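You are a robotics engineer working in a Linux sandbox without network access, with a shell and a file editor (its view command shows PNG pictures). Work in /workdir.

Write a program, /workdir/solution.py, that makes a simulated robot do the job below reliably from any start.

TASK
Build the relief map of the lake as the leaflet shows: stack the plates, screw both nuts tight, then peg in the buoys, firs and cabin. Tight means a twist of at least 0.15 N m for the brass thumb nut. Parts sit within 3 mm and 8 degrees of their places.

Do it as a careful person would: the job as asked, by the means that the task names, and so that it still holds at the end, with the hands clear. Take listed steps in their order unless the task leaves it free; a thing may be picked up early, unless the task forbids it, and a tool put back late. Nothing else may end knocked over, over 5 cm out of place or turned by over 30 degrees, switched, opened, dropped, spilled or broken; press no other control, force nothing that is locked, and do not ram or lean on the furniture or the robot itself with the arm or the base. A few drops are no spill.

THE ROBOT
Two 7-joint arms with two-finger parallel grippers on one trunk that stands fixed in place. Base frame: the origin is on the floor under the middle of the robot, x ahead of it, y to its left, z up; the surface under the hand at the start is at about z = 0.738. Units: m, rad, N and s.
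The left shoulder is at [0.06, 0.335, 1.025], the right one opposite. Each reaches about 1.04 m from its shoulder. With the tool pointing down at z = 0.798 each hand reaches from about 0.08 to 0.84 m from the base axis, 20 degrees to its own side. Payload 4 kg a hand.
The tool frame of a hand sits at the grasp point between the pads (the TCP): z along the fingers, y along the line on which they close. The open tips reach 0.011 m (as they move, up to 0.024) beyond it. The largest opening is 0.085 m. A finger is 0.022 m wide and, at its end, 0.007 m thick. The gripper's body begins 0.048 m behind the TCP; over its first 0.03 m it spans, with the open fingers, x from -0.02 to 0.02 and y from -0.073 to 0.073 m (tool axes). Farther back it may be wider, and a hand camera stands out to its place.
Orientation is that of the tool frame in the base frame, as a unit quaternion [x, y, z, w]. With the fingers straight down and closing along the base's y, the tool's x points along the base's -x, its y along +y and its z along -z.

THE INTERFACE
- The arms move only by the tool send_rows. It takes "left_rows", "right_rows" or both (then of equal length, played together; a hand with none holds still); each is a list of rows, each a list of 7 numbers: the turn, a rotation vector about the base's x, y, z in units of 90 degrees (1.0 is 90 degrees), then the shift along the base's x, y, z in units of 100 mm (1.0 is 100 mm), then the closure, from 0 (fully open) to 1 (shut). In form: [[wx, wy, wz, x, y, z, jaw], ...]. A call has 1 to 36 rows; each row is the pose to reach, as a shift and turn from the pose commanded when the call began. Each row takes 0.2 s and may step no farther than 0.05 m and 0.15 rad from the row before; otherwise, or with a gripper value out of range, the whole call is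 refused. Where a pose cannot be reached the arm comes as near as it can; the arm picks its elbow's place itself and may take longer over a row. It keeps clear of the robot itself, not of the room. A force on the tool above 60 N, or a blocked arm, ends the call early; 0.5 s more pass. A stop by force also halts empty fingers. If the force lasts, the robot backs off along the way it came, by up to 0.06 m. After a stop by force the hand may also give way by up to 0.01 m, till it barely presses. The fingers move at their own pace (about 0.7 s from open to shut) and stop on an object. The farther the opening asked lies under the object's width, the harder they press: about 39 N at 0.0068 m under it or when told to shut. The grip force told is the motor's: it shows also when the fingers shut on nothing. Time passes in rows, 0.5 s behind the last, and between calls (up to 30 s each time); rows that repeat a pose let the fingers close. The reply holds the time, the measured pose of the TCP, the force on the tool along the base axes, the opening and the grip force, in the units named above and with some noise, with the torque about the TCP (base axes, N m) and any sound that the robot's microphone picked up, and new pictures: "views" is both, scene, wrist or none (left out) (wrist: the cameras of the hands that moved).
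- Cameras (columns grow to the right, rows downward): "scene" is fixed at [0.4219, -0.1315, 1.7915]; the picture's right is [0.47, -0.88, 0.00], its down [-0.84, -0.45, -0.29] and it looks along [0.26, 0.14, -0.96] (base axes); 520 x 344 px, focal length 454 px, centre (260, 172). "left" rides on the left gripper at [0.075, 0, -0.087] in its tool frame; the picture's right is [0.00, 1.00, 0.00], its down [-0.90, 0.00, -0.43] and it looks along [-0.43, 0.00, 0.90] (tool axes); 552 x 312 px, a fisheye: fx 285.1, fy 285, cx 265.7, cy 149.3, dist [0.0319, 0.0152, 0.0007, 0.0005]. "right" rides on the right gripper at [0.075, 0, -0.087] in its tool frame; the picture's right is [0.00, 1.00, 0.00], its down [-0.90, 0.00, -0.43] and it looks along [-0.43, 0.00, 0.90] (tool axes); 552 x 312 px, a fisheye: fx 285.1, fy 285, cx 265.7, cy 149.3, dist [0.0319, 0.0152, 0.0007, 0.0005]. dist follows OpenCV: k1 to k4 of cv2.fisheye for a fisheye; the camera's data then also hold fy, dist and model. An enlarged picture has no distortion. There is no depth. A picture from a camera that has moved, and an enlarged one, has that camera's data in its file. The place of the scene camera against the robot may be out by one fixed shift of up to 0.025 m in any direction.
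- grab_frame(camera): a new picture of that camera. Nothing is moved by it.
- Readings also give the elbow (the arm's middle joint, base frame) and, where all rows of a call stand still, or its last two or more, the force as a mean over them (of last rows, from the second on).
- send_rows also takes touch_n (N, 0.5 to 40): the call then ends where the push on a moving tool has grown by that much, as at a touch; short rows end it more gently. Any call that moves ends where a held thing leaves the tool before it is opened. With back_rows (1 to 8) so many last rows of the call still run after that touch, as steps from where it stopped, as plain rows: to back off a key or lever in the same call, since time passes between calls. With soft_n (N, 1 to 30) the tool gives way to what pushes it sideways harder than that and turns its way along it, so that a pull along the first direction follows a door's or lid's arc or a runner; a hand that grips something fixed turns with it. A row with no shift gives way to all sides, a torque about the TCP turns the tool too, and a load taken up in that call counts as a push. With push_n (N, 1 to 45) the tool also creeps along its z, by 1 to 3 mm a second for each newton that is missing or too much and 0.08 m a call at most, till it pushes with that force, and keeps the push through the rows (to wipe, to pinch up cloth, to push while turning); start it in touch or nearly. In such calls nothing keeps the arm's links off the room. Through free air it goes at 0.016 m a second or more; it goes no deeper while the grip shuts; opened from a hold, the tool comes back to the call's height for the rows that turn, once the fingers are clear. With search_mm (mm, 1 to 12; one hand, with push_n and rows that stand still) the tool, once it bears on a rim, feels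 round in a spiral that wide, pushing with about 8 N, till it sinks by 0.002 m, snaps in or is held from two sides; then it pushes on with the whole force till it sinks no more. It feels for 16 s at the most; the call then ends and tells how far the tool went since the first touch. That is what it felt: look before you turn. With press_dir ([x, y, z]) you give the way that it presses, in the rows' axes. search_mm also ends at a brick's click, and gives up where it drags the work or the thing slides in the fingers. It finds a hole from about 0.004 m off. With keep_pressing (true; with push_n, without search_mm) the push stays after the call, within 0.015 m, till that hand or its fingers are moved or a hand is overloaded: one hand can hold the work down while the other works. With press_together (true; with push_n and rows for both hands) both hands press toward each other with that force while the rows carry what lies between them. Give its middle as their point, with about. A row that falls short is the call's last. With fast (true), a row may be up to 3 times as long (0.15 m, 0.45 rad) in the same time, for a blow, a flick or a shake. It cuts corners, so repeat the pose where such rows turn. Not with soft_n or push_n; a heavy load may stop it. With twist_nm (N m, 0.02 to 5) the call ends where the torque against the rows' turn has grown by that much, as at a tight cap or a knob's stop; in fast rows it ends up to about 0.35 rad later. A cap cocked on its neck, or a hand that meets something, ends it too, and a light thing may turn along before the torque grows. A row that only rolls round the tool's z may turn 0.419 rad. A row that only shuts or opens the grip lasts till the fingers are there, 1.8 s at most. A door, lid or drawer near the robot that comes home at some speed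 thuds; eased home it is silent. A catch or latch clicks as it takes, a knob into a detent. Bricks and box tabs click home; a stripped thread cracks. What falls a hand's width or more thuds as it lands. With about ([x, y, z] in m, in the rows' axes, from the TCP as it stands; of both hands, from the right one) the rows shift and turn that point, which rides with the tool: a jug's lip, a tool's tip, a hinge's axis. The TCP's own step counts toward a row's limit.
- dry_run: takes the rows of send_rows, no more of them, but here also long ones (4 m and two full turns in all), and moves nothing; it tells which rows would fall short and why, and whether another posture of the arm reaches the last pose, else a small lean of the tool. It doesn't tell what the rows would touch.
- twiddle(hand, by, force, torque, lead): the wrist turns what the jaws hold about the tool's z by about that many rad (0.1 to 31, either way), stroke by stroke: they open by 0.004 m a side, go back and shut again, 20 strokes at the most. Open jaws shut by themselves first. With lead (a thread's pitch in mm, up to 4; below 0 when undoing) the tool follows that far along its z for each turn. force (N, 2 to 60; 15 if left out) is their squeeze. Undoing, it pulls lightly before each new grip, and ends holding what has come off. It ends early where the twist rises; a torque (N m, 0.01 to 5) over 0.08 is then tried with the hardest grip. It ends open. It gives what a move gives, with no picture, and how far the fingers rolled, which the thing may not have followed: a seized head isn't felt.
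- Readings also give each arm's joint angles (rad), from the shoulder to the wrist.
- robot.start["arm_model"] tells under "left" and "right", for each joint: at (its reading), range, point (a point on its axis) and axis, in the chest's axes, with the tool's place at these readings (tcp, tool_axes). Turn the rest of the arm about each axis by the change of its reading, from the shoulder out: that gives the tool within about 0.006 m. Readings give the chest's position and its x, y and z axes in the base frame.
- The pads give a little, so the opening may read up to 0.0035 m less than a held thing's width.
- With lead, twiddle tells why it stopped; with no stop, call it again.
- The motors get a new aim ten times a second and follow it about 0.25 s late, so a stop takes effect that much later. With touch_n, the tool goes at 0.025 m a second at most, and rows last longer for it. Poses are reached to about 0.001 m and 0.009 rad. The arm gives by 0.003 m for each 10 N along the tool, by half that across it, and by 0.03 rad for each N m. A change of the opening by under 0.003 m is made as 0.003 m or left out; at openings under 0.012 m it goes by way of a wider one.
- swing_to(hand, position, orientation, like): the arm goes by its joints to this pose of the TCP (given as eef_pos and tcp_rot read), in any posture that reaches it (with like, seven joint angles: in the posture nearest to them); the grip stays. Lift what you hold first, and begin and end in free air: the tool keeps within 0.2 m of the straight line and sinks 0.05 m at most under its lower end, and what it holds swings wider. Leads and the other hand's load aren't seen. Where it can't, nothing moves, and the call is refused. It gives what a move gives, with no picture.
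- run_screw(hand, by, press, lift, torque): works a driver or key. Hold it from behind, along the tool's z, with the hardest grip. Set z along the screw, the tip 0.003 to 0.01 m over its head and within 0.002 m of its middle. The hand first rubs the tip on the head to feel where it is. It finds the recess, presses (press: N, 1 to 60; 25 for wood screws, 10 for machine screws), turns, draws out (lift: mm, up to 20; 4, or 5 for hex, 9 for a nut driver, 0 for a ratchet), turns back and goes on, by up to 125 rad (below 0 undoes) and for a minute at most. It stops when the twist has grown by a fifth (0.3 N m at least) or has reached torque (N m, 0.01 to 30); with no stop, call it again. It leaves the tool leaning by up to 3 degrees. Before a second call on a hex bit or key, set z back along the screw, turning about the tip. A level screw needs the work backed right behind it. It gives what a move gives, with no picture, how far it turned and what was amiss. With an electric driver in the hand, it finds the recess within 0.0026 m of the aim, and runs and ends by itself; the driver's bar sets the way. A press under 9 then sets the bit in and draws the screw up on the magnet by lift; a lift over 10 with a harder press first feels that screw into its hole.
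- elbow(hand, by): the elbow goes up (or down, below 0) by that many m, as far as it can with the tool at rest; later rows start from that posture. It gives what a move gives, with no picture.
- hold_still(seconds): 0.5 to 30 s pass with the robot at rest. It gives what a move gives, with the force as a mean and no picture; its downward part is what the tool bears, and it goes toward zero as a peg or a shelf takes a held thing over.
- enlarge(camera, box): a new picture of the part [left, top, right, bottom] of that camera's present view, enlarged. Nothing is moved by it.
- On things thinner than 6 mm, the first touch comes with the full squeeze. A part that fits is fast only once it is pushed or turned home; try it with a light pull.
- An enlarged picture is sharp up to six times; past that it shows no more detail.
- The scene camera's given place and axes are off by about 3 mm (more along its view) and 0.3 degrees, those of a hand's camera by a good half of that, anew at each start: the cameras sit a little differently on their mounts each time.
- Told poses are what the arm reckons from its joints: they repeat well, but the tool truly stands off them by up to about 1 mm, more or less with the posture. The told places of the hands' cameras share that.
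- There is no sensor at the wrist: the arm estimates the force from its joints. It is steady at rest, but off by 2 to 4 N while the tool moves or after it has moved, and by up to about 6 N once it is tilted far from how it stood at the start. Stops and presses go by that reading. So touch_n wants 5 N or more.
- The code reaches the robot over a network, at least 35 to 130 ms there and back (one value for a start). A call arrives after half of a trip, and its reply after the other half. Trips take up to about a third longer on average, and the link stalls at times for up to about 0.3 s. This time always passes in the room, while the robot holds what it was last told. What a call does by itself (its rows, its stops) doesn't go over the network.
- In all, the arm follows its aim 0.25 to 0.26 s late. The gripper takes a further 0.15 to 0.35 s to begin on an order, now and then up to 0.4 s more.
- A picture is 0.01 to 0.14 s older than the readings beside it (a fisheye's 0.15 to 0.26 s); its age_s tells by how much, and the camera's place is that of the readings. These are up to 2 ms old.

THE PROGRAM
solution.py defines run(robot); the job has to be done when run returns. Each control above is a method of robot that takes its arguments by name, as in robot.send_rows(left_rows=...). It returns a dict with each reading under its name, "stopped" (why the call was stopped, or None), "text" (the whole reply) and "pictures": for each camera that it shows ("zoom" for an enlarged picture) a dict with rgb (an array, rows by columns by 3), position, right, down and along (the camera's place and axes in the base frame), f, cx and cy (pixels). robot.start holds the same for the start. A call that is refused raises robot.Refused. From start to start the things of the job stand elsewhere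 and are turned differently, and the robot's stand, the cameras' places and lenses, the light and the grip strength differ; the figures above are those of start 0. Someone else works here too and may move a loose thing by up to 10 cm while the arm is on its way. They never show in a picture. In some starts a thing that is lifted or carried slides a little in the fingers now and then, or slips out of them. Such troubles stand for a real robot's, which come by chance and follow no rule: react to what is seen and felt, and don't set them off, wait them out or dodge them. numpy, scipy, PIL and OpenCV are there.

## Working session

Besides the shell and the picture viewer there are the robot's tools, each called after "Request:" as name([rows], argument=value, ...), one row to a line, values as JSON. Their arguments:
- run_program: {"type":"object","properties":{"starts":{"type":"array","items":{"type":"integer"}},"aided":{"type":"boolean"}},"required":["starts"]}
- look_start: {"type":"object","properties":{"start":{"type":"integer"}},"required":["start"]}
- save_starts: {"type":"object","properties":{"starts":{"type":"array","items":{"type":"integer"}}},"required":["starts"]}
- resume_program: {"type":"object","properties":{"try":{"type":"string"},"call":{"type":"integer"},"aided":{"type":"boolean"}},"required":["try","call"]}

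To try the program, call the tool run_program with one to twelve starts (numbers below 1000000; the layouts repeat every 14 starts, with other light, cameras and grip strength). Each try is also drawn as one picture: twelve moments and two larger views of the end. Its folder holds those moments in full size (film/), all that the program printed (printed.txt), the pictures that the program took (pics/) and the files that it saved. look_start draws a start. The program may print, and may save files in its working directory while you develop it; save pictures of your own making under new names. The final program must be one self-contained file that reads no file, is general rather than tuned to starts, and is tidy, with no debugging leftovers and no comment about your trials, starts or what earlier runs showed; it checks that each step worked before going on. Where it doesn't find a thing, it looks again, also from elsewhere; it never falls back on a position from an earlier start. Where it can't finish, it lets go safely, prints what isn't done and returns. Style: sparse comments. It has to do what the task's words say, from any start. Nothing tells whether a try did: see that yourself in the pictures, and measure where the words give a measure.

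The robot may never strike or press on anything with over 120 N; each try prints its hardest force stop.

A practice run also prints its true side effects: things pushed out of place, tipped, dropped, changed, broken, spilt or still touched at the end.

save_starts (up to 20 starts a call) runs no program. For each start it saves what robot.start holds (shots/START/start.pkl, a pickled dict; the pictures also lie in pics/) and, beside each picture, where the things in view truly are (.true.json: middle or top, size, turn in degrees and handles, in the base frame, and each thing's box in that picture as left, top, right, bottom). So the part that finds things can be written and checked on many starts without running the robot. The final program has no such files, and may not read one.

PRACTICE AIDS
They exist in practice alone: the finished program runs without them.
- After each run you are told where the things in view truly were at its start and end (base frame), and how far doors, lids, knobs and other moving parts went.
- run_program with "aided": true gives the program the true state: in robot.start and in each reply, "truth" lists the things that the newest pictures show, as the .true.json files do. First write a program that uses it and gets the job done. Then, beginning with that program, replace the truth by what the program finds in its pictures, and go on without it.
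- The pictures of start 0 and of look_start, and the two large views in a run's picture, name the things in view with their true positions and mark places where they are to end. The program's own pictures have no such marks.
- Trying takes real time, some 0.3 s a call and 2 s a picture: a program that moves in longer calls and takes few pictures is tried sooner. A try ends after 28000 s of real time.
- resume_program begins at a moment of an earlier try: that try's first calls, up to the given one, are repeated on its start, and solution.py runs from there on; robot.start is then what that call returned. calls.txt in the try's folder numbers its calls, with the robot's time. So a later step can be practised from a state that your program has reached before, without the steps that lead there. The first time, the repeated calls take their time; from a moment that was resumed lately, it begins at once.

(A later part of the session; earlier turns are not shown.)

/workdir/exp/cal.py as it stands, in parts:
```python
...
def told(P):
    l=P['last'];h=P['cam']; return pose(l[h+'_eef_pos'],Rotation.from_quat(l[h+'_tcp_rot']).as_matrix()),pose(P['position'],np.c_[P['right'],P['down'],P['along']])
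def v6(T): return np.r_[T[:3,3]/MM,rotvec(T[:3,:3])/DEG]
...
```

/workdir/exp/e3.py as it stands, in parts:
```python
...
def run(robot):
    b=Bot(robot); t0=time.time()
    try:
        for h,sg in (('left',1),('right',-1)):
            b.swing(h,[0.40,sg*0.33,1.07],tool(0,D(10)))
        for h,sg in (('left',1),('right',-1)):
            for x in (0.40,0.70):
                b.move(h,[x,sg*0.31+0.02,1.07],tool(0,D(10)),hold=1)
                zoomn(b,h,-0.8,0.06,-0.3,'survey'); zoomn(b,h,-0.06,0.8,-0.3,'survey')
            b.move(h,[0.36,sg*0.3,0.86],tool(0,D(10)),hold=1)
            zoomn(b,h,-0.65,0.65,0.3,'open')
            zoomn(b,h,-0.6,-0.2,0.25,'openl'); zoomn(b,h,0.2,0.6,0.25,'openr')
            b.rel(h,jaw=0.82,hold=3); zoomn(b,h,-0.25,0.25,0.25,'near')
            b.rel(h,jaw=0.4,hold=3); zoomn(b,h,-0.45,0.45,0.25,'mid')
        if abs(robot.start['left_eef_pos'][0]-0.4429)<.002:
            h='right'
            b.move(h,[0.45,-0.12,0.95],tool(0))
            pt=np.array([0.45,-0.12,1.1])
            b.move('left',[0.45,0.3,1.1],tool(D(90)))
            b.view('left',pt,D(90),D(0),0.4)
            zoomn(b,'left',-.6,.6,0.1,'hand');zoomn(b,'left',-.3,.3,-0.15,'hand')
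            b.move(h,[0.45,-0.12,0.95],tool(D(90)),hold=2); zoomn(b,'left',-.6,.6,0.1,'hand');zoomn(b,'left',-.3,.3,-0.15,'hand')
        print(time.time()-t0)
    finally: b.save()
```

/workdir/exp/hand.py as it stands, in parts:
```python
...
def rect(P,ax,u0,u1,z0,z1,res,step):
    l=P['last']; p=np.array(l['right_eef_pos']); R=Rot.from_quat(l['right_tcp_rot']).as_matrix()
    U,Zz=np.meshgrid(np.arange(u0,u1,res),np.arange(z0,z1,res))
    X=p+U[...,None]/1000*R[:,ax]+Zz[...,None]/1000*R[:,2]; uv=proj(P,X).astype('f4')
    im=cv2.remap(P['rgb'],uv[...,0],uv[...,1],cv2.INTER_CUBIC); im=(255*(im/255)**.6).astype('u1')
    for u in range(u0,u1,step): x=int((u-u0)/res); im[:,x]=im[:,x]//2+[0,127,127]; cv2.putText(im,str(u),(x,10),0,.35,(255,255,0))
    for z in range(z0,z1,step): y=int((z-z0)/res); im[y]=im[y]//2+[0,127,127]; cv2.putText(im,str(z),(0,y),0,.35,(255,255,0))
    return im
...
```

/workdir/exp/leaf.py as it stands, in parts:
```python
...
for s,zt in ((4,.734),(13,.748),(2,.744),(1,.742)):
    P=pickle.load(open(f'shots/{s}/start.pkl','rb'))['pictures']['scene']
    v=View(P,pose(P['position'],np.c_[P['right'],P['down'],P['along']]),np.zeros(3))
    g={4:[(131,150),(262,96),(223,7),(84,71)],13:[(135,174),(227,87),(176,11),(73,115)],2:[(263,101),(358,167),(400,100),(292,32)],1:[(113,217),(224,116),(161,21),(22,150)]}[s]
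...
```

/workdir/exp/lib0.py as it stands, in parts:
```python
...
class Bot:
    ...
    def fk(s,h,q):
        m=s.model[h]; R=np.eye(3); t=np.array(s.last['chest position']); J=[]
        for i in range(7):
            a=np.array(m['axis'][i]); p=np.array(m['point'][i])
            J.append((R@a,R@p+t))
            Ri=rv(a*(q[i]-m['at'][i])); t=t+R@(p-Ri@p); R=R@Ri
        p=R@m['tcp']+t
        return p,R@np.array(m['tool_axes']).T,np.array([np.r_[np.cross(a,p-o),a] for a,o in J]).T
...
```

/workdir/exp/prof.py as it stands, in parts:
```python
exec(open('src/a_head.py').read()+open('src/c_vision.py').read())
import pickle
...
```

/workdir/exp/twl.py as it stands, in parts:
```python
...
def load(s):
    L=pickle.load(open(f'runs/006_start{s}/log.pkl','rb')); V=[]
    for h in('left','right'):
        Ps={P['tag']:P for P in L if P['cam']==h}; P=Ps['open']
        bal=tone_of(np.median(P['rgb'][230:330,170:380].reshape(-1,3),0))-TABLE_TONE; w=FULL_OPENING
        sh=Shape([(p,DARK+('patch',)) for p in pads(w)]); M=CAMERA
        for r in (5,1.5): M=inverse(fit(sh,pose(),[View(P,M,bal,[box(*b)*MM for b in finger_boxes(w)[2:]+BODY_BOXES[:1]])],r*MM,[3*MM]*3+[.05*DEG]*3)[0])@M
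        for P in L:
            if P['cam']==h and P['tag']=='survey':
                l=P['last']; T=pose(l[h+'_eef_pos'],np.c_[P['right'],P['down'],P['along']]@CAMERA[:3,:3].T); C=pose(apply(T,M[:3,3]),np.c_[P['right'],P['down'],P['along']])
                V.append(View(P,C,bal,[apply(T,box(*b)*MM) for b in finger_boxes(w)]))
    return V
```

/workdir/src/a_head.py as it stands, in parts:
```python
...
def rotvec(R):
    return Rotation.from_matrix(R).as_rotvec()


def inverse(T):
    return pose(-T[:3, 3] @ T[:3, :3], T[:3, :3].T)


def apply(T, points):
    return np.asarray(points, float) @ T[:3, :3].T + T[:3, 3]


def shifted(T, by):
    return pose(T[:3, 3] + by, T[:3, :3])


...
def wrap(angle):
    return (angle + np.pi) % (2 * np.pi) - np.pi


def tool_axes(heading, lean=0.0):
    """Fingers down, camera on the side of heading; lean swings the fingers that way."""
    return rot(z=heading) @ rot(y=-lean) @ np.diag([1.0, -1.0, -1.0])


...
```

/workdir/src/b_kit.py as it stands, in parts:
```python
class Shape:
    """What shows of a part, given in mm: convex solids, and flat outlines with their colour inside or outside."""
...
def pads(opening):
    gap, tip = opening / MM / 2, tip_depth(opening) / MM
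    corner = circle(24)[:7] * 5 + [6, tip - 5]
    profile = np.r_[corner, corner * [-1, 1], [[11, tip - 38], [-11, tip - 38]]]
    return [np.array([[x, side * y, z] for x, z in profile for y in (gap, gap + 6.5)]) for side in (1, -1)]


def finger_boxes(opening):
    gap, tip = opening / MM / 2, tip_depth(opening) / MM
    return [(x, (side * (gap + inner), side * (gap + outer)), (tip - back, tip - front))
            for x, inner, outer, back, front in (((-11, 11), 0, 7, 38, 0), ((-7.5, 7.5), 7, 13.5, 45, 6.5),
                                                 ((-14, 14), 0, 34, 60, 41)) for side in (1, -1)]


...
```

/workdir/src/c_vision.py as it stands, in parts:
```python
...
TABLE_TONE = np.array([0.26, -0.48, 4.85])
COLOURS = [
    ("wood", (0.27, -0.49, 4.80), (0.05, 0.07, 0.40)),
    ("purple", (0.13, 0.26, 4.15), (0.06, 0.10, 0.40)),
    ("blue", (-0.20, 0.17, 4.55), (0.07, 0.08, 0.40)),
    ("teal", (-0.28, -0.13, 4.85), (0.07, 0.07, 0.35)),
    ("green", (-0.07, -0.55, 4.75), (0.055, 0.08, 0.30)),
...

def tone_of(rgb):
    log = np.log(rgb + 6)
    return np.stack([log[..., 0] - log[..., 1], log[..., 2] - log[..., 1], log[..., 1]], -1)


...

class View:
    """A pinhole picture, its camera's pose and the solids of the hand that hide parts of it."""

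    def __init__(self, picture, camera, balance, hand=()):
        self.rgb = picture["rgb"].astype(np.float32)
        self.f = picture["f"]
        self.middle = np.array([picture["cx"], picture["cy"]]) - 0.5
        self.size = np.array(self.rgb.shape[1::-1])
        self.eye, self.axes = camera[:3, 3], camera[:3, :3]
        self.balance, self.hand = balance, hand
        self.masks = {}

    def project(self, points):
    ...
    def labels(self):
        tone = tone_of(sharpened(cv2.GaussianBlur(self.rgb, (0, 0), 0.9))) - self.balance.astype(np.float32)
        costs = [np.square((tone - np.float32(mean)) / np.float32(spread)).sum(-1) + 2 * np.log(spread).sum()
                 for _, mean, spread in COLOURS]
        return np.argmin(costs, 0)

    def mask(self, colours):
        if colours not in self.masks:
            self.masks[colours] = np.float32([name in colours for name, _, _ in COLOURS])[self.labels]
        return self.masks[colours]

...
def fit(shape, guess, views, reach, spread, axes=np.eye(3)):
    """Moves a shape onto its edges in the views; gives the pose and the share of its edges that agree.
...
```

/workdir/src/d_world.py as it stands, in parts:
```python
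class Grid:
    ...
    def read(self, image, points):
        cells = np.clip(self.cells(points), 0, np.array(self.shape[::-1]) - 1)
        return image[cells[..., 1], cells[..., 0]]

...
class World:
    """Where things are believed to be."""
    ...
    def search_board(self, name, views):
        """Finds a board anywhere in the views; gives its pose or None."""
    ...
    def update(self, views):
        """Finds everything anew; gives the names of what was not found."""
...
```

```bash
cd /workdir && python3 - <<'E'
import pickle,numpy as np
from scipy.spatial.transform import Rotation as R
for s in (0,1,5,9):
    S=pickle.load(open(f'/workdir/shots/{s}/start.pkl','rb'))
    for h in('left',):
        P=S['pictures'][h]; Rt=R.from_quat(S[h+'_tcp_rot']).as_matrix()
        print({k:v for k,v in P.items() if k not in('rgb','position','right','down','along')},P['rgb'].shape,((np.array(P['position'])-S[h+'_eef_pos'])@Rt).round(4),(P['along']@Rt).round(3),S['left_eef_pos'],S['right_eef_pos'],S['chest position'])
p='src/c_vision.py'; s=open(p).read()
s=s.replace('''        return np.argmin(costs, 0)
''','''        labels = np.argmin(costs, 0)
        # Highlights on yellow paint look like brass.
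        yellow, brass = (COLOUR_NAMES.index(name) for name in ("yellow", "brass"))
        labels[(labels == brass) & (cv2.blur(np.float32(labels == yellow), (13, 13)) > 0.2)] = yellow
        return labels
''')
s=s.replace("[name in colours for name, _, _ in COLOURS]","[name in colours for name in COLOUR_NAMES]")
s=s.replace(''']


def tone_of''',''']
COLOUR_NAMES = [name for name, _, _ in COLOURS]


def tone_of''')
open(p,'w').write(s)
E
cat > src/e_arm.py <<'E'
UPPER_ARM, FOREARM, HAND_LENGTH = 0.4208, 0.3143, 0.3095


def heading_of(T):
    return np.arctan2(T[..., 0, 1], -T[..., 1, 1])


def wrist_of(T):
    return T[..., :3, 3] - HAND_LENGTH * T[..., :3, 2]


def line(start, goal, step=0.04):
    """The poses of a straight move, one a row."""
    shift, turn = goal[:3, 3] - start[:3, 3], rotvec(goal[:3, :3] @ start[:3, :3].T)
    count = int(max(np.linalg.norm(shift) / step, np.linalg.norm(turn) / 0.13)) + 1
    return [pose(start[:3, 3] + part * shift, rot(*turn * part) @ start[:3, :3])
            for part in np.arange(1, count + 1) / count]


class Arm:
    def __init__(self, robot, side, readings):
        self.robot, self.side, self.readings = robot, side, readings
        self.sign = 1 if side == "left" else -1
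        self.shoulder = np.array([0.06, 0.335 * self.sign, 1.025])
        self.lens = robot.start["pictures"][side]
        self.told_mount = self.mount = inverse(self.pose) @ camera_pose(self.lens)
        self.balance = np.zeros(3)
        self.jaw = 0.0
        self.load = None

    @property
    def pose(self):
        turn = Rotation.from_quat(self.readings[self.side + "_tcp_rot"])
        return pose(self.readings[self.side + "_eef_pos"], turn.as_matrix())

    @property
    def opening(self):
        return self.readings[self.side + "_gripper_width"]

    @property
    def joints(self):
        return np.array(self.readings[self.side + "_joint angles"])

    def call(self, control, **arguments):
        reply = getattr(self.robot, control)(**arguments)
        self.readings.update(reply)
        return reply

    def postures(self, poses):
        """Joint angles, with the elbow up, for an array of tool poses."""
        x, y, z = (wrist_of(poses) - self.shoulder).T
        span = np.sqrt(x * x + y * y + z * z)
        swing = np.arctan2(y, x)
        bend = np.arccos(np.clip((span ** 2 - UPPER_ARM ** 2 - FOREARM ** 2) / (2 * UPPER_ARM * FOREARM), -1, 1))
        dip = np.arccos(z / span) - np.arctan2(FOREARM * np.sin(bend), UPPER_ARM + FOREARM * np.cos(bend))
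        W = Rotation.from_euler("ZY", np.c_[swing, dip + bend]).as_matrix().transpose(0, 2, 1) @ poses[:, :3, :3]
        way = np.where(W[:, 0, 2] < 0, -1, 1)
        twist = np.arctan2(way * W[:, 1, 2], way * W[:, 0, 2])
        roll = np.arctan2(-way * W[:, 2, 1], way * W[:, 2, 0])
        flex = way * np.arccos(np.clip(W[:, 2, 2], -1, 1))
        return np.c_[-self.sign * swing, dip, 0 * dip, bend, self.sign * twist, flex, self.sign * roll]

    def follow(self, path, **options):
        """Sends the poses as rows; gives why the move was stopped, or None."""
        start = self.pose
        while path:
            rows = []
            for T in path[:36]:
                turn = rotvec(T[:3, :3] @ start[:3, :3].T)
                rows.append([*turn / (np.pi / 2), *(T[:3, 3] - start[:3, 3]) * 10, self.jaw])
                if np.linalg.norm(turn) > 2.8:
                    break
            stopped = self.call("send_rows", **{self.side + "_rows": np.array(rows).tolist()}, **options)["stopped"]
            if stopped:
                return stopped
            start, path = path[len(rows) - 1], path[len(rows):]
        return None

    def move(self, goal, step=0.04, **options):
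        return self.follow(line(self.pose, goal, step) + [goal], **options)

    def swing(self, goal):
        return self.call("swing_to", hand=self.side, position=goal[:3, 3].tolist(),
                         orientation=Rotation.from_matrix(goal[:3, :3]).as_quat().tolist(),
                         like=self.postures(goal[None])[0].tolist())["stopped"]

    def set_opening(self, opening):
        self.jaw = 1 - opening / FULL_OPENING
        self.follow([self.pose] * 2)

    def route(self, goal):
        """Poses at height zero that lead over to the goal, turning the way that the wrist allows."""
        ends = np.array([self.pose, goal])
        wrists = wrist_of(ends)[:, :2]
        swings = np.arctan2(*(wrists - self.shoulder[:2]).T[::-1])
        headings = swings + wrap(heading_of(ends) - swings)
        leans = [rot(z=-heading) @ T[:3, :3] for heading, T in zip(headings, ends)]
        lean, turn, shift = rotvec(leans[1] @ leans[0].T), headings[1] - headings[0], wrists[1] - wrists[0]
        angle = np.hypot(np.linalg.norm(lean), turn)
        count = int(max((np.linalg.norm(shift) + angle * HAND_LENGTH) / 0.045, angle / 0.12)) + 1
        path = []
        for part in np.arange(count + 1) / count:
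            R = rot(z=headings[0] + part * turn) @ rot(*lean * part) @ leans[0]
            path.append(pose(np.r_[wrists[0] + part * shift + HAND_LENGTH * R[:2, 2], 0], R))
        return path

    def picture(self, left, right, row):
        """An enlarged square picture; its sides and middle row are given as tangents."""
        lens = self.lens
        matrix = np.array([[lens["f"], 0, lens["cx"]], [0, lens["fy"], lens["cy"]], [0, 0, 1]])
        ends = cv2.fisheye.distortPoints(np.array([[[left, row], [right, row]]]), matrix, np.array(lens["dist"]))[0]
        height, width = lens["rgb"].shape[:2]
        middle = np.clip(ends[:, 1].mean(), 5, height - 5)
        frame = [np.clip(ends[0, 0], 0, width - 40), middle - 4, np.clip(ends[1, 0], 40, width), middle + 4]
        return self.call("enlarge", camera=self.side, box=[float(edge) for edge in frame])["pictures"]["zoom"]

    def view(self, picture):
        tool = camera_pose(picture) @ inverse(self.told_mount)
        opening = max(self.opening, self.load.width) if self.load else self.opening
        hand = [apply(tool, box(*sides) * MM) for sides in finger_boxes(opening) + BODY_BOXES[:1]]
        return View(picture, tool, self.mount, self.balance, hand)

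    def look(self, point, radius):
        x, y, depth = apply(inverse(self.pose @ self.mount), point)
        depth = max(depth, 0.08)
        left, right = np.clip([(x - radius) / depth, (x + radius) / depth], -1, 1)
        return self.view(self.picture(left, right, np.clip(y / depth, -0.6, 0.6)))

    def calibrate(self):
        """Takes the white balance from the table, and the camera's true place from the open fingers."""
        picture = self.picture(-0.65, 0.65, 0.3)
        self.balance = white_balance(self.view(picture))
        tool = camera_pose(picture) @ inverse(self.told_mount)
        shape = Shape([(points, DARK + ("patch",)) for points in pads(FULL_OPENING)])
        hand = [apply(tool, box(*sides) * MM) for sides in finger_boxes(FULL_OPENING)[2:] + BODY_BOXES[:1]]
        mount = self.mount
        for reach in (5 * MM, 1.5 * MM):
            seen, quality = fit(shape, tool, [View(picture, tool, mount, self.balance, hand)], reach,
                                [3 * MM] * 3 + [0.05 * DEG] * 3)
            mount = inverse(seen) @ tool @ mount
        self.mount = mount
        return quality
E
python3 - <<'E'
p='/workdir/src/c_vision.py'; s=open(p).read()
s=s.replace('''class View:
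    """A pinhole picture, its camera's pose and the solids of the hand that hide parts of it."""

    def __init__(self, picture, camera, balance, hand=()):
''','''def white_balance(view):
    """How the commonest wood-like tone in the view differs from the table's."""
    tones = tone_of(cv2.blur(view.rgb, (7, 7)))[view.hidden == 0][::17] - TABLE_TONE
    balance = np.zeros(3)
    for width in (3, 2, 1, 1, 1):
        weights = np.exp(-np.square((tones - balance) / np.array([0.08, 0.12, 0.3]) / width).sum(1))
        balance = np.average(tones, 0, weights + 1e-12)
    return balance


def camera_pose(picture):
    return pose(picture["position"], np.c_[picture["right"], picture["down"], picture["along"]])


class View:
    """A pinhole picture, the poses of tool and camera, and the solids that hide parts of it."""

    def __init__(self, picture, tool, mount, balance, hand):
        camera = tool @ mount
        self.tool = tool
''')
open(p,'w').write(s)
E
```

```text
{'f': 285.1, 'cx': 265.7, 'cy': 149.3, 'fy': 285.0, 'dist': array([0.0319, 0.0152, 0.0007, 0.0005]), 'model': 'fisheye', 'age_s': 0.198} (312, 552, 3) [ 0.0746  0.0003 -0.0878] [-0.429 -0.001  0.904] [0.4429, 0.1226, 1.0455] [0.5125, -0.3625, 1.024] [0.0001, -0.0001, 1.0249]
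{'f': 285.1, 'cx': 265.7, 'cy': 149.3, 'fy': 285.0, 'dist': array([0.0319, 0.0152, 0.0007, 0.0005]), 'model': 'fisheye', 'age_s': 0.19} (312, 552, 3) [ 0.0749  0.0002 -0.0878] [-0.431  0.001  0.902] [0.4682, 0.2756, 1.0805] [0.4462, -0.1096, 1.0543] [0.0, -0.0002, 1.0249]
{'f': 285.1, 'cx': 265.7, 'cy': 149.3, 'fy': 285.0, 'dist': array([0.0319, 0.0152, 0.0007, 0.0005]), 'model': 'fisheye', 'age_s': 0.217} (312, 552, 3) [ 0.0747  0.0005 -0.0877] [-0.433 -0.001  0.902] [0.4857, 0.2436, 1.0698] [0.4878, -0.2401, 1.0684] [0.0, -0.0002, 1.0247]
{'f': 285.1, 'cx': 265.7, 'cy': 149.3, 'fy': 285.0, 'dist': array([0.0319, 0.0152, 0.0007, 0.0005]), 'model': 'fisheye', 'age_s': 0.221} (312, 552, 3) [ 0.0748  0.0006 -0.0877] [-0.431  0.     0.902] [0.4668, 0.2778, 1.0699] [0.4351, -0.1483, 1.0493] [-0.0001, 0.0001, 1.0247]
```

```bash
cd /workdir && cat > build.py <<'E'
"""python3 build.py final | dev [extra.py ...]"""
import sys,os
parts=[f'src/{n}' for n in sorted(os.listdir('src')) if n.endswith('.py')]
if sys.argv[1]=='dev': parts+=['exp/dev.py']+sys.argv[2:]
open('solution.py','w').write('\n\n\n'.join(open(p).read().strip('\n') for p in parts)+'\n')
compile(open('solution.py').read(),'solution.py','exec')
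E
cat > exp/dev.py <<'E'
import pickle, time, traceback, sys
np.set_printoptions(suppress=True, linewidth=220)
LOG = {'views': [], 'fits': [], 'n': 0, 'calls': 0, 'txt': [], 'states': []}
def note(*a):
    LOG['txt'].append(f"#{LOG['calls']} " + ' '.join(str(x) for x in a))
def mm(v): return np.round(np.array(v) / MM, 1).tolist()
def dpose(A, B): return f"d{mm(A[:3,3]-B[:3,3])} r{np.round(rotvec(A[:3,:3]@B[:3,:3].T)/DEG,1).tolist()}"
_call = Arm.call
def call(self, control, **k):
    LOG['calls'] += 1
    r = _call(self, control, **k)
    h = self.side
    if control == 'enlarge':
        r['pictures']['zoom']['n'] = LOG['n']; LOG['n'] += 1
    else:
        rows = k.get(h + '_rows')
        note('  .', h[0], control if not rows else f'rows{len(rows)}', {a: b for a, b in k.items() if isinstance(b, (int, float))} or '', 't', r.get('time'),
             mm(self.pose[:3, 3]), 'F', r.get(h + '_wrist_force'), 'T', r.get(h + '_ft_torque'), 'w', round(self.opening / MM, 1), r.get(h + '_grasp_force'), r['stopped'] or '')
        if control == 'twiddle' or r['stopped'] or 'push_n' in k: note('  . TEXT', r['text'][:r['text'].find('time:')][:500], {a: b for a, b in r.items() if a not in self.robot.start})
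    return r
Arm.call = call
_init = View.__init__
def init(self, picture, *a):
    _init(self, picture, *a)
    self.id = len(LOG['views'])
    LOG['views'].append(({k: v for k, v in picture.items() if k != 'rgb'}, a, LOG['calls']))
View.__init__ = init
_fit = fit
def fit(shape, guess, views, *a, **k):
    T, q = _fit(shape, guess, views, *a, **k)
    name = next((n for n, s in SHAPES.items() if s is shape), 'pads')
    by = sys._getframe(1).f_code.co_name
    if by != 'explain':
        note('  : fit', len(LOG['fits']), by, name, [v.id for v in views], f'q{q:.2f}', dpose(T, guess))
        LOG['fits'].append((name, guess, T, [v.id for v in views], a, k))
    return T, q
fit = fit
def logged(f):
    def run(robot):
        try: f(robot)
        except Exception: print(traceback.format_exc()[-700:]); note(traceback.format_exc())
        finally:
            pickle.dump(LOG, open('log.pkl', 'wb')); open('notes.txt', 'w').write('\n'.join(LOG['txt']) + '\n')
    return run
if 'run' in globals(): run = logged(run)
E
cat > exp/p1.py <<'E'
@logged
def run(robot):
    rd=dict(robot.start); L=Arm(robot,'left',rd); R=Arm(robot,'right',rd)
    for a in (R,L):
        a.swing(pose([.37,a.sign*.33,1.05],tool_axes(0,10*DEG))); a.move(a.pose)
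        note('q',a.joints,a.postures(a.pose[None]).round(2),a.calibrate(),mm(a.mount[:3,3]),a.balance.round(2))
    # finger corners and small moves
    R.set_opening(.016)
    for lean in (0,20,45):
        T=pose([.42,-.3,.737+.045],tool_axes(0,lean*DEG)); R.move(T); note('err',dpose(R.pose,T)); R.move(T); note('err',dpose(R.pose,T))
        if lean==0:
            for d in ([.3,0,0],[.3,0,0],[-.3,0,0],[0,.3,0],[0,-.3,0],[0,-.3,0],[0,0,-.3],[0,0,-5],[0,0,5]):
                P=R.pose; R.move(shifted(P,np.array(d)*MM)); note('small',d,dpose(R.pose,P))
        R.move(shifted(T,-.013*UP))
        R.move(shifted(T,-.03*UP),step=.0007,touch_n=6); R.call('hold_still',seconds=.5)
        low=min(apply(R.pose,box(*b)*MM)[:,2].min() for b in finger_boxes(.016))
        note('touch',lean,'box corner z',round(low,4))
        R.move(T)
    R.move(pose([.35,-.4,1.0],tool_axes(0)))
    # fir to the rack
    a=L; W=World(.737)
    a.move(pose([.5,.1,1.0],tool_axes(0))); v=[a.look([.548,.031,.75],.15)]
    K=W.search_board('rack',v); note('rack',mm(K[:3,3]))
    for kind,xy,z,w,hole,short in (('fir',(.570,.324),.745,.016,0,0),('white',(.646,.104),.737,.012,2,3)):
        P=pose([*xy,z]); G=pose([*xy,z+.0244+.008],tool_axes(0)); a.set_opening(w+.01)
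        a.move(shifted(G,[0,.03,.07])); v=[a.look(P[:3,3]+.02*UP,.04)]
        P,q=fit(SHAPES[kind],P,v,.004,[.003,.003,.001,.01,.01,.01])
        G[:2,3]=P[:2,3]; a.move(shifted(G,.07*UP)); a.move(G,.01); v.append(a.look(P[:3,3]+.02*UP,.03))
        P,q=fit(SHAPES[kind],P,v,.002,[.003,.003,.003,.01,.01,.01]); note('part',mm(P[:3,3]),'err',dpose(a.pose,G))
        G[:3,3]=P[:3,3]+.0324*UP; a.move(G); H=inverse(a.pose)@P; a.set_opening(0)
        a.move(shifted(G,.07*UP)); v=a.look(apply(a.pose,[0,0,.015]),.03)
        P,q=fit(SHAPES[kind],v.tool@H,[v],.002,[.002,.002,.0005,.05,.05,.01]); H=inverse(v.tool)@P
        for up in (.05,.004):
            Q=pose(apply(K,np.r_[RACK_HOLES[hole],14]*MM)); G=Q@inverse(H)
            a.move(shifted(G,up*UP)); v=a.look(Q[:3,3],.09)
            K,q=fit(SHAPES['rack'],K,[v],.003,[.003,.003,.003,.003,.003,.02]); note('err',dpose(a.pose,shifted(G,up*UP)))
        Q=pose(apply(K,np.r_[RACK_HOLES[hole],14]*MM)); G=Q@inverse(H); a.move(shifted(G,.002*UP)); note('err',dpose(a.pose,G))
        a.move(shifted(G,-(.0035 if short else .01)*UP),.0007,touch_n=7); note('in',dpose(a.pose,G)); a.look(Q[:3,3],.03)
        a.set_opening(w+.006); a.move(shifted(a.pose,.06*UP)); a.move(shifted(a.pose,[.03,0,0])); v=[a.look(Q[:3,3],.04)]; a.move(shifted(a.pose,[0,.06,0])); v.append(a.look(Q[:3,3],.04))
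        fit(SHAPES[kind],shifted(Q,-PIN*UP),v,.004,[.003]*3+[.1,.1,.01])
E
python3 build.py dev exp/p1.py
```

```text
(no output)
```

Request:
run_program(starts=[0])

```text
start 0: the program ran to its end; ended at 112 s after 84 calls; force stops 0; side effects: none; picture: runs/007_start0/film.png
truly, at the start (base frame, m): purple contour plate middle [0.766, 0.263, 0.741], turned -93.0 degrees; blue contour plate middle [0.593, -0.233, 0.741], turned -89.0 degrees; teal contour plate middle [0.529, 0.28, 0.741], turned -78.0 degrees; green contour plate middle [0.766, -0.238, 0.741], turned -91.0 degrees; red buoy peg middle [0.827, 0.2, 0.763], turned 18.0 degrees; red buoy peg middle [0.534, -0.228, 0.763], turned 159.0 degrees; yellow buoy peg middle [0.741, -0.25, 0.755], turned -12.0 degrees; yellow buoy peg middle [0.587, -0.306, 0.763], turned 55.0 degrees; white buoy peg middle [0.646, 0.104, 0.755], turned 138.0 degrees; white buoy peg middle [0.608, 0.026, 0.743], turned -106.0 degrees; little fir middle [0.57, 0.324, 0.765], turned -88.0 degrees; little fir middle [0.499, -0.107, 0.757], turned -160.0 degrees; little fir middle [0.674, -0.106, 0.757], turned -1.0 degrees; little cabin middle [0.459, -0.152, 0.751], turned 30.0 degrees; brass thumb nut middle [0.712, -0.397, 0.744], turned -166.0 degrees; brass thumb nut middle [0.642, -0.39, 0.744], turned 160.0 degrees
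truly, at the end (base frame, m): purple contour plate middle [0.766, 0.263, 0.741], turned -93.0 degrees; blue contour plate middle [0.593, -0.233, 0.741], turned -89.0 degrees; teal contour plate middle [0.529, 0.28, 0.741], turned -78.0 degrees; green contour plate middle [0.766, -0.238, 0.741], turned -91.0 degrees; red buoy peg middle [0.827, 0.2, 0.763], turned 18.0 degrees; red buoy peg middle [0.534, -0.228, 0.763], turned 159.0 degrees; yellow buoy peg middle [0.741, -0.25, 0.755], turned -12.0 degrees; yellow buoy peg middle [0.587, -0.306, 0.763], turned 55.0 degrees; white buoy peg middle [0.539, 0.077, 0.761], turned 136.0 degrees; white buoy peg middle [0.608, 0.026, 0.743], turned -106.0 degrees; little fir middle [0.549, 0.117, 0.763], turned -87.0 degrees; little fir middle [0.499, -0.107, 0.757], turned -160.0 degrees; little fir middle [0.674, -0.106, 0.757], turned -1.0 degrees; little cabin middle [0.459, -0.152, 0.751], turned 30.0 degrees; brass thumb nut middle [0.712, -0.397, 0.744], turned -166.0 degrees; brass thumb nut middle [0.642, -0.39, 0.744], turned 160.0 degrees
```

```bash
cd /workdir && grep -v "rows[0-9]*  t" runs/007_start0/notes.txt | cut -c1-330; grep "rows2  t" runs/007_start0/notes.txt | tail -9 | cut -c1-200
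```

```text
#1   . r swing_to  t 8.2 [369.7, -330.1, 1049.9] F [0.3, -0.1, 0.1] T [0.14, 0.05, -0.04] w 85.3 0.1 
#3   : fit 0 calibrate pads [1] q0.50 d[0.1, -1.1, -3.4] r[0.0, 0.0, -0.0]
#3   : fit 1 calibrate pads [2] q0.55 d[-0.0, -0.0, -0.0] r[0.0, 0.0, -0.0]
#3 q [ 0.021 -0.108  0.024  1.965  0.002  1.112  0.005] [[ 0.02 -0.11 -0.    1.96  0.    1.11 -0.02]] 0.5526315789473685 [76.3, -1.2, -90.1] [-0.06  0.09  0.26]
#4   . l swing_to  t 17.5 [370.0, 330.5, 1049.7] F [0.4, -0.3, 1.0] T [-0.21, -0.04, -0.09] w 85.3 0.1 
#6   : fit 2 calibrate pads [4] q0.30 d[0.0, 0.7, 0.7] r[0.0, -0.0, 0.0]
#6   : fit 3 calibrate pads [5] q0.32 d[0.0, -0.0, 0.1] r[0.0, -0.0, 0.0]
#6 q [-0.03  -0.106 -0.019  1.963 -0.005  1.112  0.012] [[ 0.02 -0.11 -0.    1.96  0.    1.11 -0.02]] 0.3170731707317073 [74.5, 1.0, -87.1] [-0.06  0.07  0.09]
#8 err d[-0.1, 0.5, 0.2] r[-0.2, -0.2, 0.1]
#9 err d[0.4, -0.6, 0.3] r[0.2, 0.0, 0.1]
#10 small [0.3, 0, 0] d[0.0, 0.0, 0.0] r[0.0, 0.0, 0.0]
#11 small [0.3, 0, 0] d[0.0, 0.0, 0.0] r[0.0, 0.0, 0.0]
#12 small [-0.3, 0, 0] d[0.0, 0.0, 0.0] r[0.0, 0.0, 0.0]
#13 small [0, 0.3, 0] d[0.0, 0.0, 0.0] r[0.0, 0.0, 0.0]
#14 small [0, -0.3, 0] d[0.0, 0.0, 0.0] r[0.0, 0.0, 0.0]
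#15 small [0, -0.3, 0] d[0.0, 0.0, 0.0] r[0.0, 0.0, 0.0]
#16 small [0, 0, -0.3] d[0.0, 0.0, 0.0] r[0.0, 0.0, 0.0]
#17 small [0, 0, -5] d[0.2, 0.1, -5.9] r[-0.0, 0.1, 0.0]
#18 small [0, 0, 5] d[-0.2, -0.1, 5.4] r[0.0, -0.1, -0.0]
#20   . r rows26 {'touch_n': 6} t 37.8 [420.1, -299.9, 761.9] F [0.2, 0.1, 0.3] T [0.1, -0.04, 0.18] w 16.4 0.1 stopped in row 16 (right hand): the force on the tool changed by as much as was asked; the commanded pose now lies on the row's line, as far along as the tool got
#20   . TEXT  {"right joints allow a turn about the tool's z of": [4.189, -4.363], 'stopped in row 16 (right hand)': "the force on the tool changed by as much as was asked; the commanded pose now lies on the row's line, as far along as the tool got"}
#21   . r hold_still {'seconds': 0.5} t 38.9 [420.2, -300.0, 761.9] F [0.3, 0.2, -0.3] T [0.08, -0.04, 0.17] w 16.4 0.1 
#21 touch 0 box corner z 0.7375
#23 err d[0.9, 0.8, -0.3] r[0.3, 0.1, 0.1]
#24 err d[-0.7, -0.5, -0.1] r[-0.1, -0.0, 0.1]
#26   . r rows26 {'touch_n': 6} t 46.5 [420.5, -300.3, 764.0] F [-0.3, 0.8, 1.7] T [-0.06, 0.06, 0.09] w 16.4 0.1 stopped in row 13 (right hand): the force on the tool changed by as much as was asked; the commanded pose now lies on the row's line, as far along as the tool got
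#26   . TEXT  {"right joints allow a turn about the tool's z of": [4.189, -4.538], 'stopped in row 13 (right hand)': "the force on the tool changed by as much as was asked; the commanded pose now lies on the row's line, as far along as the tool got"}
#27   . r hold_still {'seconds': 0.5} t 47.6 [420.4, -300.3, 764.0] F [-0.1, 0.9, 1.8] T [-0.06, 0.07, 0.11] w 16.4 0.1 
#27 touch 20 box corner z 0.7374
#29 err d[-1.1, 0.7, -0.4] r[0.1, 21.9, -0.3]
#30 err d[-0.4, -0.8, 0.5] r[0.2, 21.9, -0.4]
#32   . r rows36 {'touch_n': 6} t 54.1 [423.2, -300.2, 779.4] F [-0.4, 0.7, 0.5] T [-0.15, -0.04, -0.02] w 16.4 0.0 
#33   . r rows9 {'touch_n': 6} t 55.5 [426.0, -299.7, 778.4] F [-0.2, 0.7, 0.8] T [-0.12, 0.0, 0.02] w 16.4 0.0 
#34   . r hold_still {'seconds': 0.5} t 56.5 [426.0, -299.7, 778.5] F [-0.2, 0.7, 0.7] T [-0.11, -0.01, 0.04] w 16.4 0.0 
#34 touch 45 box corner z 0.7517
#38   : fit 4 search_board rack [6] q0.81 d[-0.3, 0.3, 1.8] r[-0.0, 0.0, -0.1]
#38   : fit 5 search_board rack [6] q1.00 d[-0.3, 0.3, 1.8] r[-0.0, 0.0, -0.1]
#38 rack [547.7, 30.3, 738.8]
#41   : fit 6 run fir [7] q1.00 d[-0.4, -0.4, 2.3] r[0.0, 0.4, -0.1]
#44   : fit 7 run fir [7, 8] q0.98 d[-0.2, -0.1, -0.6] r[-0.1, 0.0, -0.1]
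#44 part [569.4, 323.6, 746.6] err d[0.5, 0.1, -0.3] r[-0.2, 0.3, 0.0]
#48   : fit 8 run fir [9] q0.86 d[-0.6, -0.5, -0.1] r[-0.1, 0.7, 0.1]
#50   : fit 9 run rack [10] q1.00 d[0.1, -0.7, -1.0] r[0.2, -0.1, -0.0]
#50 err d[0.2, -0.3, -0.4] r[-0.1, -0.3, -0.0]
#52   : fit 10 run rack [11] q0.89 d[-0.3, 0.6, 0.9] r[-0.0, 0.1, -0.0]
#52 err d[-0.4, 0.3, -0.5] r[0.1, 0.4, -0.0]
#53 err d[-0.1, -0.5, 2.9] r[-0.0, -0.4, -0.0]
#54   . l rows20 {'touch_n': 7} t 84.5 [549.2, 117.0, 778.6] F [-1.1, -0.2, 6.5] T [0.12, 0.09, -0.12] w 16.0 38.9 
#54 in d[0.5, 0.3, -7.2] r[0.1, 0.2, -0.0]
#61   : fit 11 run fir [13, 14] q0.90 d[-0.4, 0.1, -0.3] r[-0.1, 1.1, -0.0]
#64   : fit 12 run white [15] q0.95 d[-0.5, -0.5, 0.9] r[-0.0, 0.9, 0.1]
#67   : fit 13 run white [15, 16] q0.48 d[-0.1, -0.0, -0.3] r[0.1, 0.0, 0.1]
#67 part [645.4, 103.5, 737.7] err d[-0.0, 0.5, 0.0] r[-0.3, -0.1, 0.1]
#71   : fit 14 run white [17] q0.42 d[-0.1, -0.1, -0.0] r[-0.3, 0.5, -0.0]
#73   : fit 15 run rack [18] q0.86 d[0.1, -0.6, -0.5] r[-0.0, 0.1, -0.0]
#73 err d[-0.7, 0.3, -0.5] r[0.0, 0.3, 0.3]
#75   : fit 16 run rack [19] q0.79 d[0.2, 0.6, -0.2] r[0.0, 0.0, 0.1]
#75 err d[0.8, -0.5, 0.2] r[0.1, -0.1, -0.3]
#76 err d[0.0, 0.0, 2.0] r[-0.1, 0.3, 0.3]
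#77   . l rows9 {'touch_n': 7} t 107.3 [537.7, 76.0, 783.0] F [-2.2, 1.2, 4.2] T [-0.25, 0.0, -0.03] w 12.0 38.7 
#77 in d[0.2, -0.2, -1.6] r[-0.3, -0.4, -0.3]
#84   : fit 17 run white [21, 22] q0.88 d[-0.3, -0.2, -0.5] r[-0.0, 1.1, 0.0]
#56   . l rows2  t 86.4 [549.0, 117.1, 778.6] F [0.1, -0.8, 0.9] T [0.1, -0.02, -0.16] w 22.5 0.0 
#58   . l rows2  t 88.6 [579.0, 117.6, 834.4] F [0.8, -1.0, 0.8] T [0.08, 0.16, -0.08] w 22.5 0.1 
#62   . l rows2  t 91.3 [579.3, 177.1, 835.4] F [-0.7, -0.1, 2.0] T [-0.13, -0.05, -0.16] w 22.5 0.0 
#65   . l rows2  t 94.0 [645.6, 103.5, 839.6] F [-1.1, 0.0, 1.0] T [-0.05, -0.13, -0.15] w 22.5 0.0 
#68   . l rows2  t 97.7 [645.2, 103.4, 770.0] F [-1.1, 0.7, 1.6] T [-0.2, -0.26, 0.0] w 22.5 0.2 
#69   . l rows2  t 99.3 [645.2, 103.3, 770.1] F [-1.0, 0.7, 1.8] T [-0.22, -0.25, 0.0] w 12.0 38.9 
#76   . l rows2  t 104.9 [537.5, 76.2, 786.6] F [-0.4, 1.0, 0.2] T [-0.16, -0.08, -0.18] w 12.0 38.8 
#79   . l rows2  t 108.8 [537.7, 76.0, 781.0] F [-0.7, 0.4, 1.0] T [-0.14, -0.04, 0.14] w 17.6 0.1 
#81   . l rows2  t 111.0 [567.7, 76.9, 841.1] F [0.2, 0.1, 1.5] T [-0.24, -0.15, -0.18] w 17.6 0.0 
```

```bash
cd /workdir && cat > exp/p2.py <<'E'
@logged
def run(robot):
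    rd=dict(robot.start); a=Arm(robot,'left',rd)
    C=pose([.7,.12,.9],tool_axes(0,10*DEG)); a.swing(C); note('swing',dpose(a.pose,C))
    def rows(offs,tag=None):
        nonlocal C
        offs=np.array(offs,float)*MM
        a.follow([shifted(a.pose,o) for o in offs]); C=shifted(C,offs[-1])
        if tag: note(tag,dpose(a.pose,C))
    def ramp(d,n,h=1): return [np.array(d)*(i+1)/n for i in range(n)]+[np.array(d)]*h
    for d in ([0,-80,0],[0,80,0],[0,0,40],[0,0,-40],[-60,0,0],[60,0,0]):
        rows(ramp(d,2),f'move{d}'); o=[]
        for i in range(4):
            o.append(mm((camera_pose(robot.grab_frame(camera='left')['pictures']['left'])@inverse(a.told_mount))[:3,3]-C[:3,3]))
        note(o); rows([[0,0,0]]*10,' held')
    for d in ([0,-5,0],[0,5,0],[0,0,5],[0,0,-5],[-5,0,0],[5,0,0]): rows(ramp(d,1),f'quick{d}')
    for d in ([0,-5,0],[0,5,0],[0,0,5],[0,0,-5],[-5,0,0],[5,0,0]): rows(ramp(d,10),f'slow{d}')
    for ax in (1,0):
        for s in (1,1,1,1,1,-1,-1,-1,-1,-1,-1,-1): rows(ramp(np.eye(3)[ax]*.4*s,1),f'step{ax} {s}')
    for i in range(3):
        rows(ramp([10*(-1)**i,15*(-1)**(i//2),0],1),'kick')
        rows([np.array([1,1,1])*k for k in (2,-1.6,1.3,-1,.8,-.6,.4,-.2,0,0)],'dither')
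    for i in range(3):
        rows(ramp([10*(-1)**i,-15*(-1)**(i//2),0],1),'kick')
        rows([[3,3,3],[3,3,3],[0,0,0],[0,0,0]],'again')
E
python3 build.py dev exp/p2.py
```

```text
(no output)
```

Request:
run_program(starts=[0,17])

```text
start 0: the program ran to its end; ended at 98 s after 85 calls; force stops 0; side effects: none; picture: runs/008_start0/film.png
truly, at the start (base frame, m): purple contour plate middle [0.766, 0.263, 0.741], turned -93.0 degrees; blue contour plate middle [0.593, -0.233, 0.741], turned -89.0 degrees; teal contour plate middle [0.529, 0.28, 0.741], turned -78.0 degrees; green contour plate middle [0.766, -0.238, 0.741], turned -91.0 degrees; red buoy peg middle [0.827, 0.2, 0.763], turned 18.0 degrees; red buoy peg middle [0.534, -0.228, 0.763], turned 159.0 degrees; yellow buoy peg middle [0.741, -0.25, 0.755], turned -12.0 degrees; yellow buoy peg middle [0.587, -0.306, 0.763], turned 55.0 degrees; white buoy peg middle [0.646, 0.104, 0.755], turned 138.0 degrees; white buoy peg middle [0.608, 0.026, 0.743], turned -106.0 degrees; little fir middle [0.57, 0.324, 0.765], turned -88.0 degrees; little fir middle [0.499, -0.107, 0.757], turned -160.0 degrees; little fir middle [0.674, -0.106, 0.757], turned -1.0 degrees; little cabin middle [0.459, -0.152, 0.751], turned 30.0 degrees; brass thumb nut middle [0.712, -0.397, 0.744], turned -166.0 degrees; brass thumb nut middle [0.642, -0.39, 0.744], turned 160.0 degrees
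truly, at the end (base frame, m): purple contour plate middle [0.766, 0.263, 0.741], turned -93.0 degrees; blue contour plate middle [0.593, -0.233, 0.741], turned -89.0 degrees; teal contour plate middle [0.529, 0.28, 0.741], turned -78.0 degrees; green contour plate middle [0.766, -0.238, 0.741], turned -91.0 degrees; red buoy peg middle [0.827, 0.2, 0.763], turned 18.0 degrees; red buoy peg middle [0.534, -0.228, 0.763], turned 159.0 degrees; yellow buoy peg middle [0.741, -0.25, 0.755], turned -12.0 degrees; yellow buoy peg middle [0.587, -0.306, 0.763], turned 55.0 degrees; white buoy peg middle [0.646, 0.104, 0.755], turned 138.0 degrees; white buoy peg middle [0.608, 0.026, 0.743], turned -106.0 degrees; little fir middle [0.57, 0.324, 0.765], turned -88.0 degrees; little fir middle [0.499, -0.107, 0.757], turned -160.0 degrees; little fir middle [0.674, -0.106, 0.757], turned -1.0 degrees; little cabin middle [0.459, -0.152, 0.751], turned 30.0 degrees; brass thumb nut middle [0.712, -0.397, 0.744], turned -166.0 degrees; brass thumb nut middle [0.642, -0.39, 0.744], turned 160.0 degrees

start 17: the program ran to its end; ended at 99 s after 85 calls; force stops 0; side effects: none; picture: runs/008_start17/film.png
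truly, at the start (base frame, m): purple contour plate middle [0.803, 0.321, 0.737], turned -110.0 degrees; blue contour plate middle [0.529, -0.215, 0.737], turned -90.0 degrees; teal contour plate middle [0.612, 0.286, 0.737], turned -93.0 degrees; green contour plate middle [0.739, -0.197, 0.737], turned -96.0 degrees; red buoy peg middle [0.46, -0.202, 0.758], turned -173.0 degrees; red buoy peg middle [0.628, -0.133, 0.75], turned -177.0 degrees; yellow buoy peg middle [0.607, 0.267, 0.75], turned 115.0 degrees; yellow buoy peg middle [0.747, 0.316, 0.758], turned 170.0 degrees; white buoy peg middle [0.707, -0.1, 0.758], turned 83.0 degrees; white buoy peg middle [0.712, 0.273, 0.758], turned 126.0 degrees; little fir middle [0.44, 0.207, 0.752], turned 7.0 degrees; little fir middle [0.488, 0.091, 0.752], turned 61.0 degrees; little fir middle [0.475, 0.138, 0.752], turned -10.0 degrees; little cabin middle [0.445, -0.045, 0.746], turned 41.0 degrees; brass thumb nut middle [0.69, -0.385, 0.74], turned 129.0 degrees; brass thumb nut middle [0.57, -0.35, 0.74], turned 92.0 degrees
truly, at the end (base frame, m): purple contour plate middle [0.803, 0.321, 0.737], turned -110.0 degrees; blue contour plate middle [0.529, -0.215, 0.737], turned -90.0 degrees; teal contour plate middle [0.612, 0.286, 0.737], turned -93.0 degrees; green contour plate middle [0.739, -0.197, 0.737], turned -96.0 degrees; red buoy peg middle [0.46, -0.202, 0.758], turned -173.0 degrees; red buoy peg middle [0.628, -0.133, 0.75], turned -177.0 degrees; yellow buoy peg middle [0.607, 0.267, 0.75], turned 115.0 degrees; yellow buoy peg middle [0.747, 0.316, 0.758], turned 170.0 degrees; white buoy peg middle [0.707, -0.1, 0.758], turned 83.0 degrees; white buoy peg middle [0.712, 0.273,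 0.758], turned 126.0 degrees; little fir middle [0.44, 0.207, 0.752], turned 7.0 degrees; little fir middle [0.488, 0.091, 0.752], turned 61.0 degrees; little fir middle [0.475, 0.138, 0.752], turned -10.0 degrees; little cabin middle [0.445, -0.045, 0.746], turned 41.0 degrees; brass thumb nut middle [0.69, -0.385, 0.74], turned 129.0 degrees; brass thumb nut middle [0.57, -0.35, 0.74], turned 92.0 degrees
```

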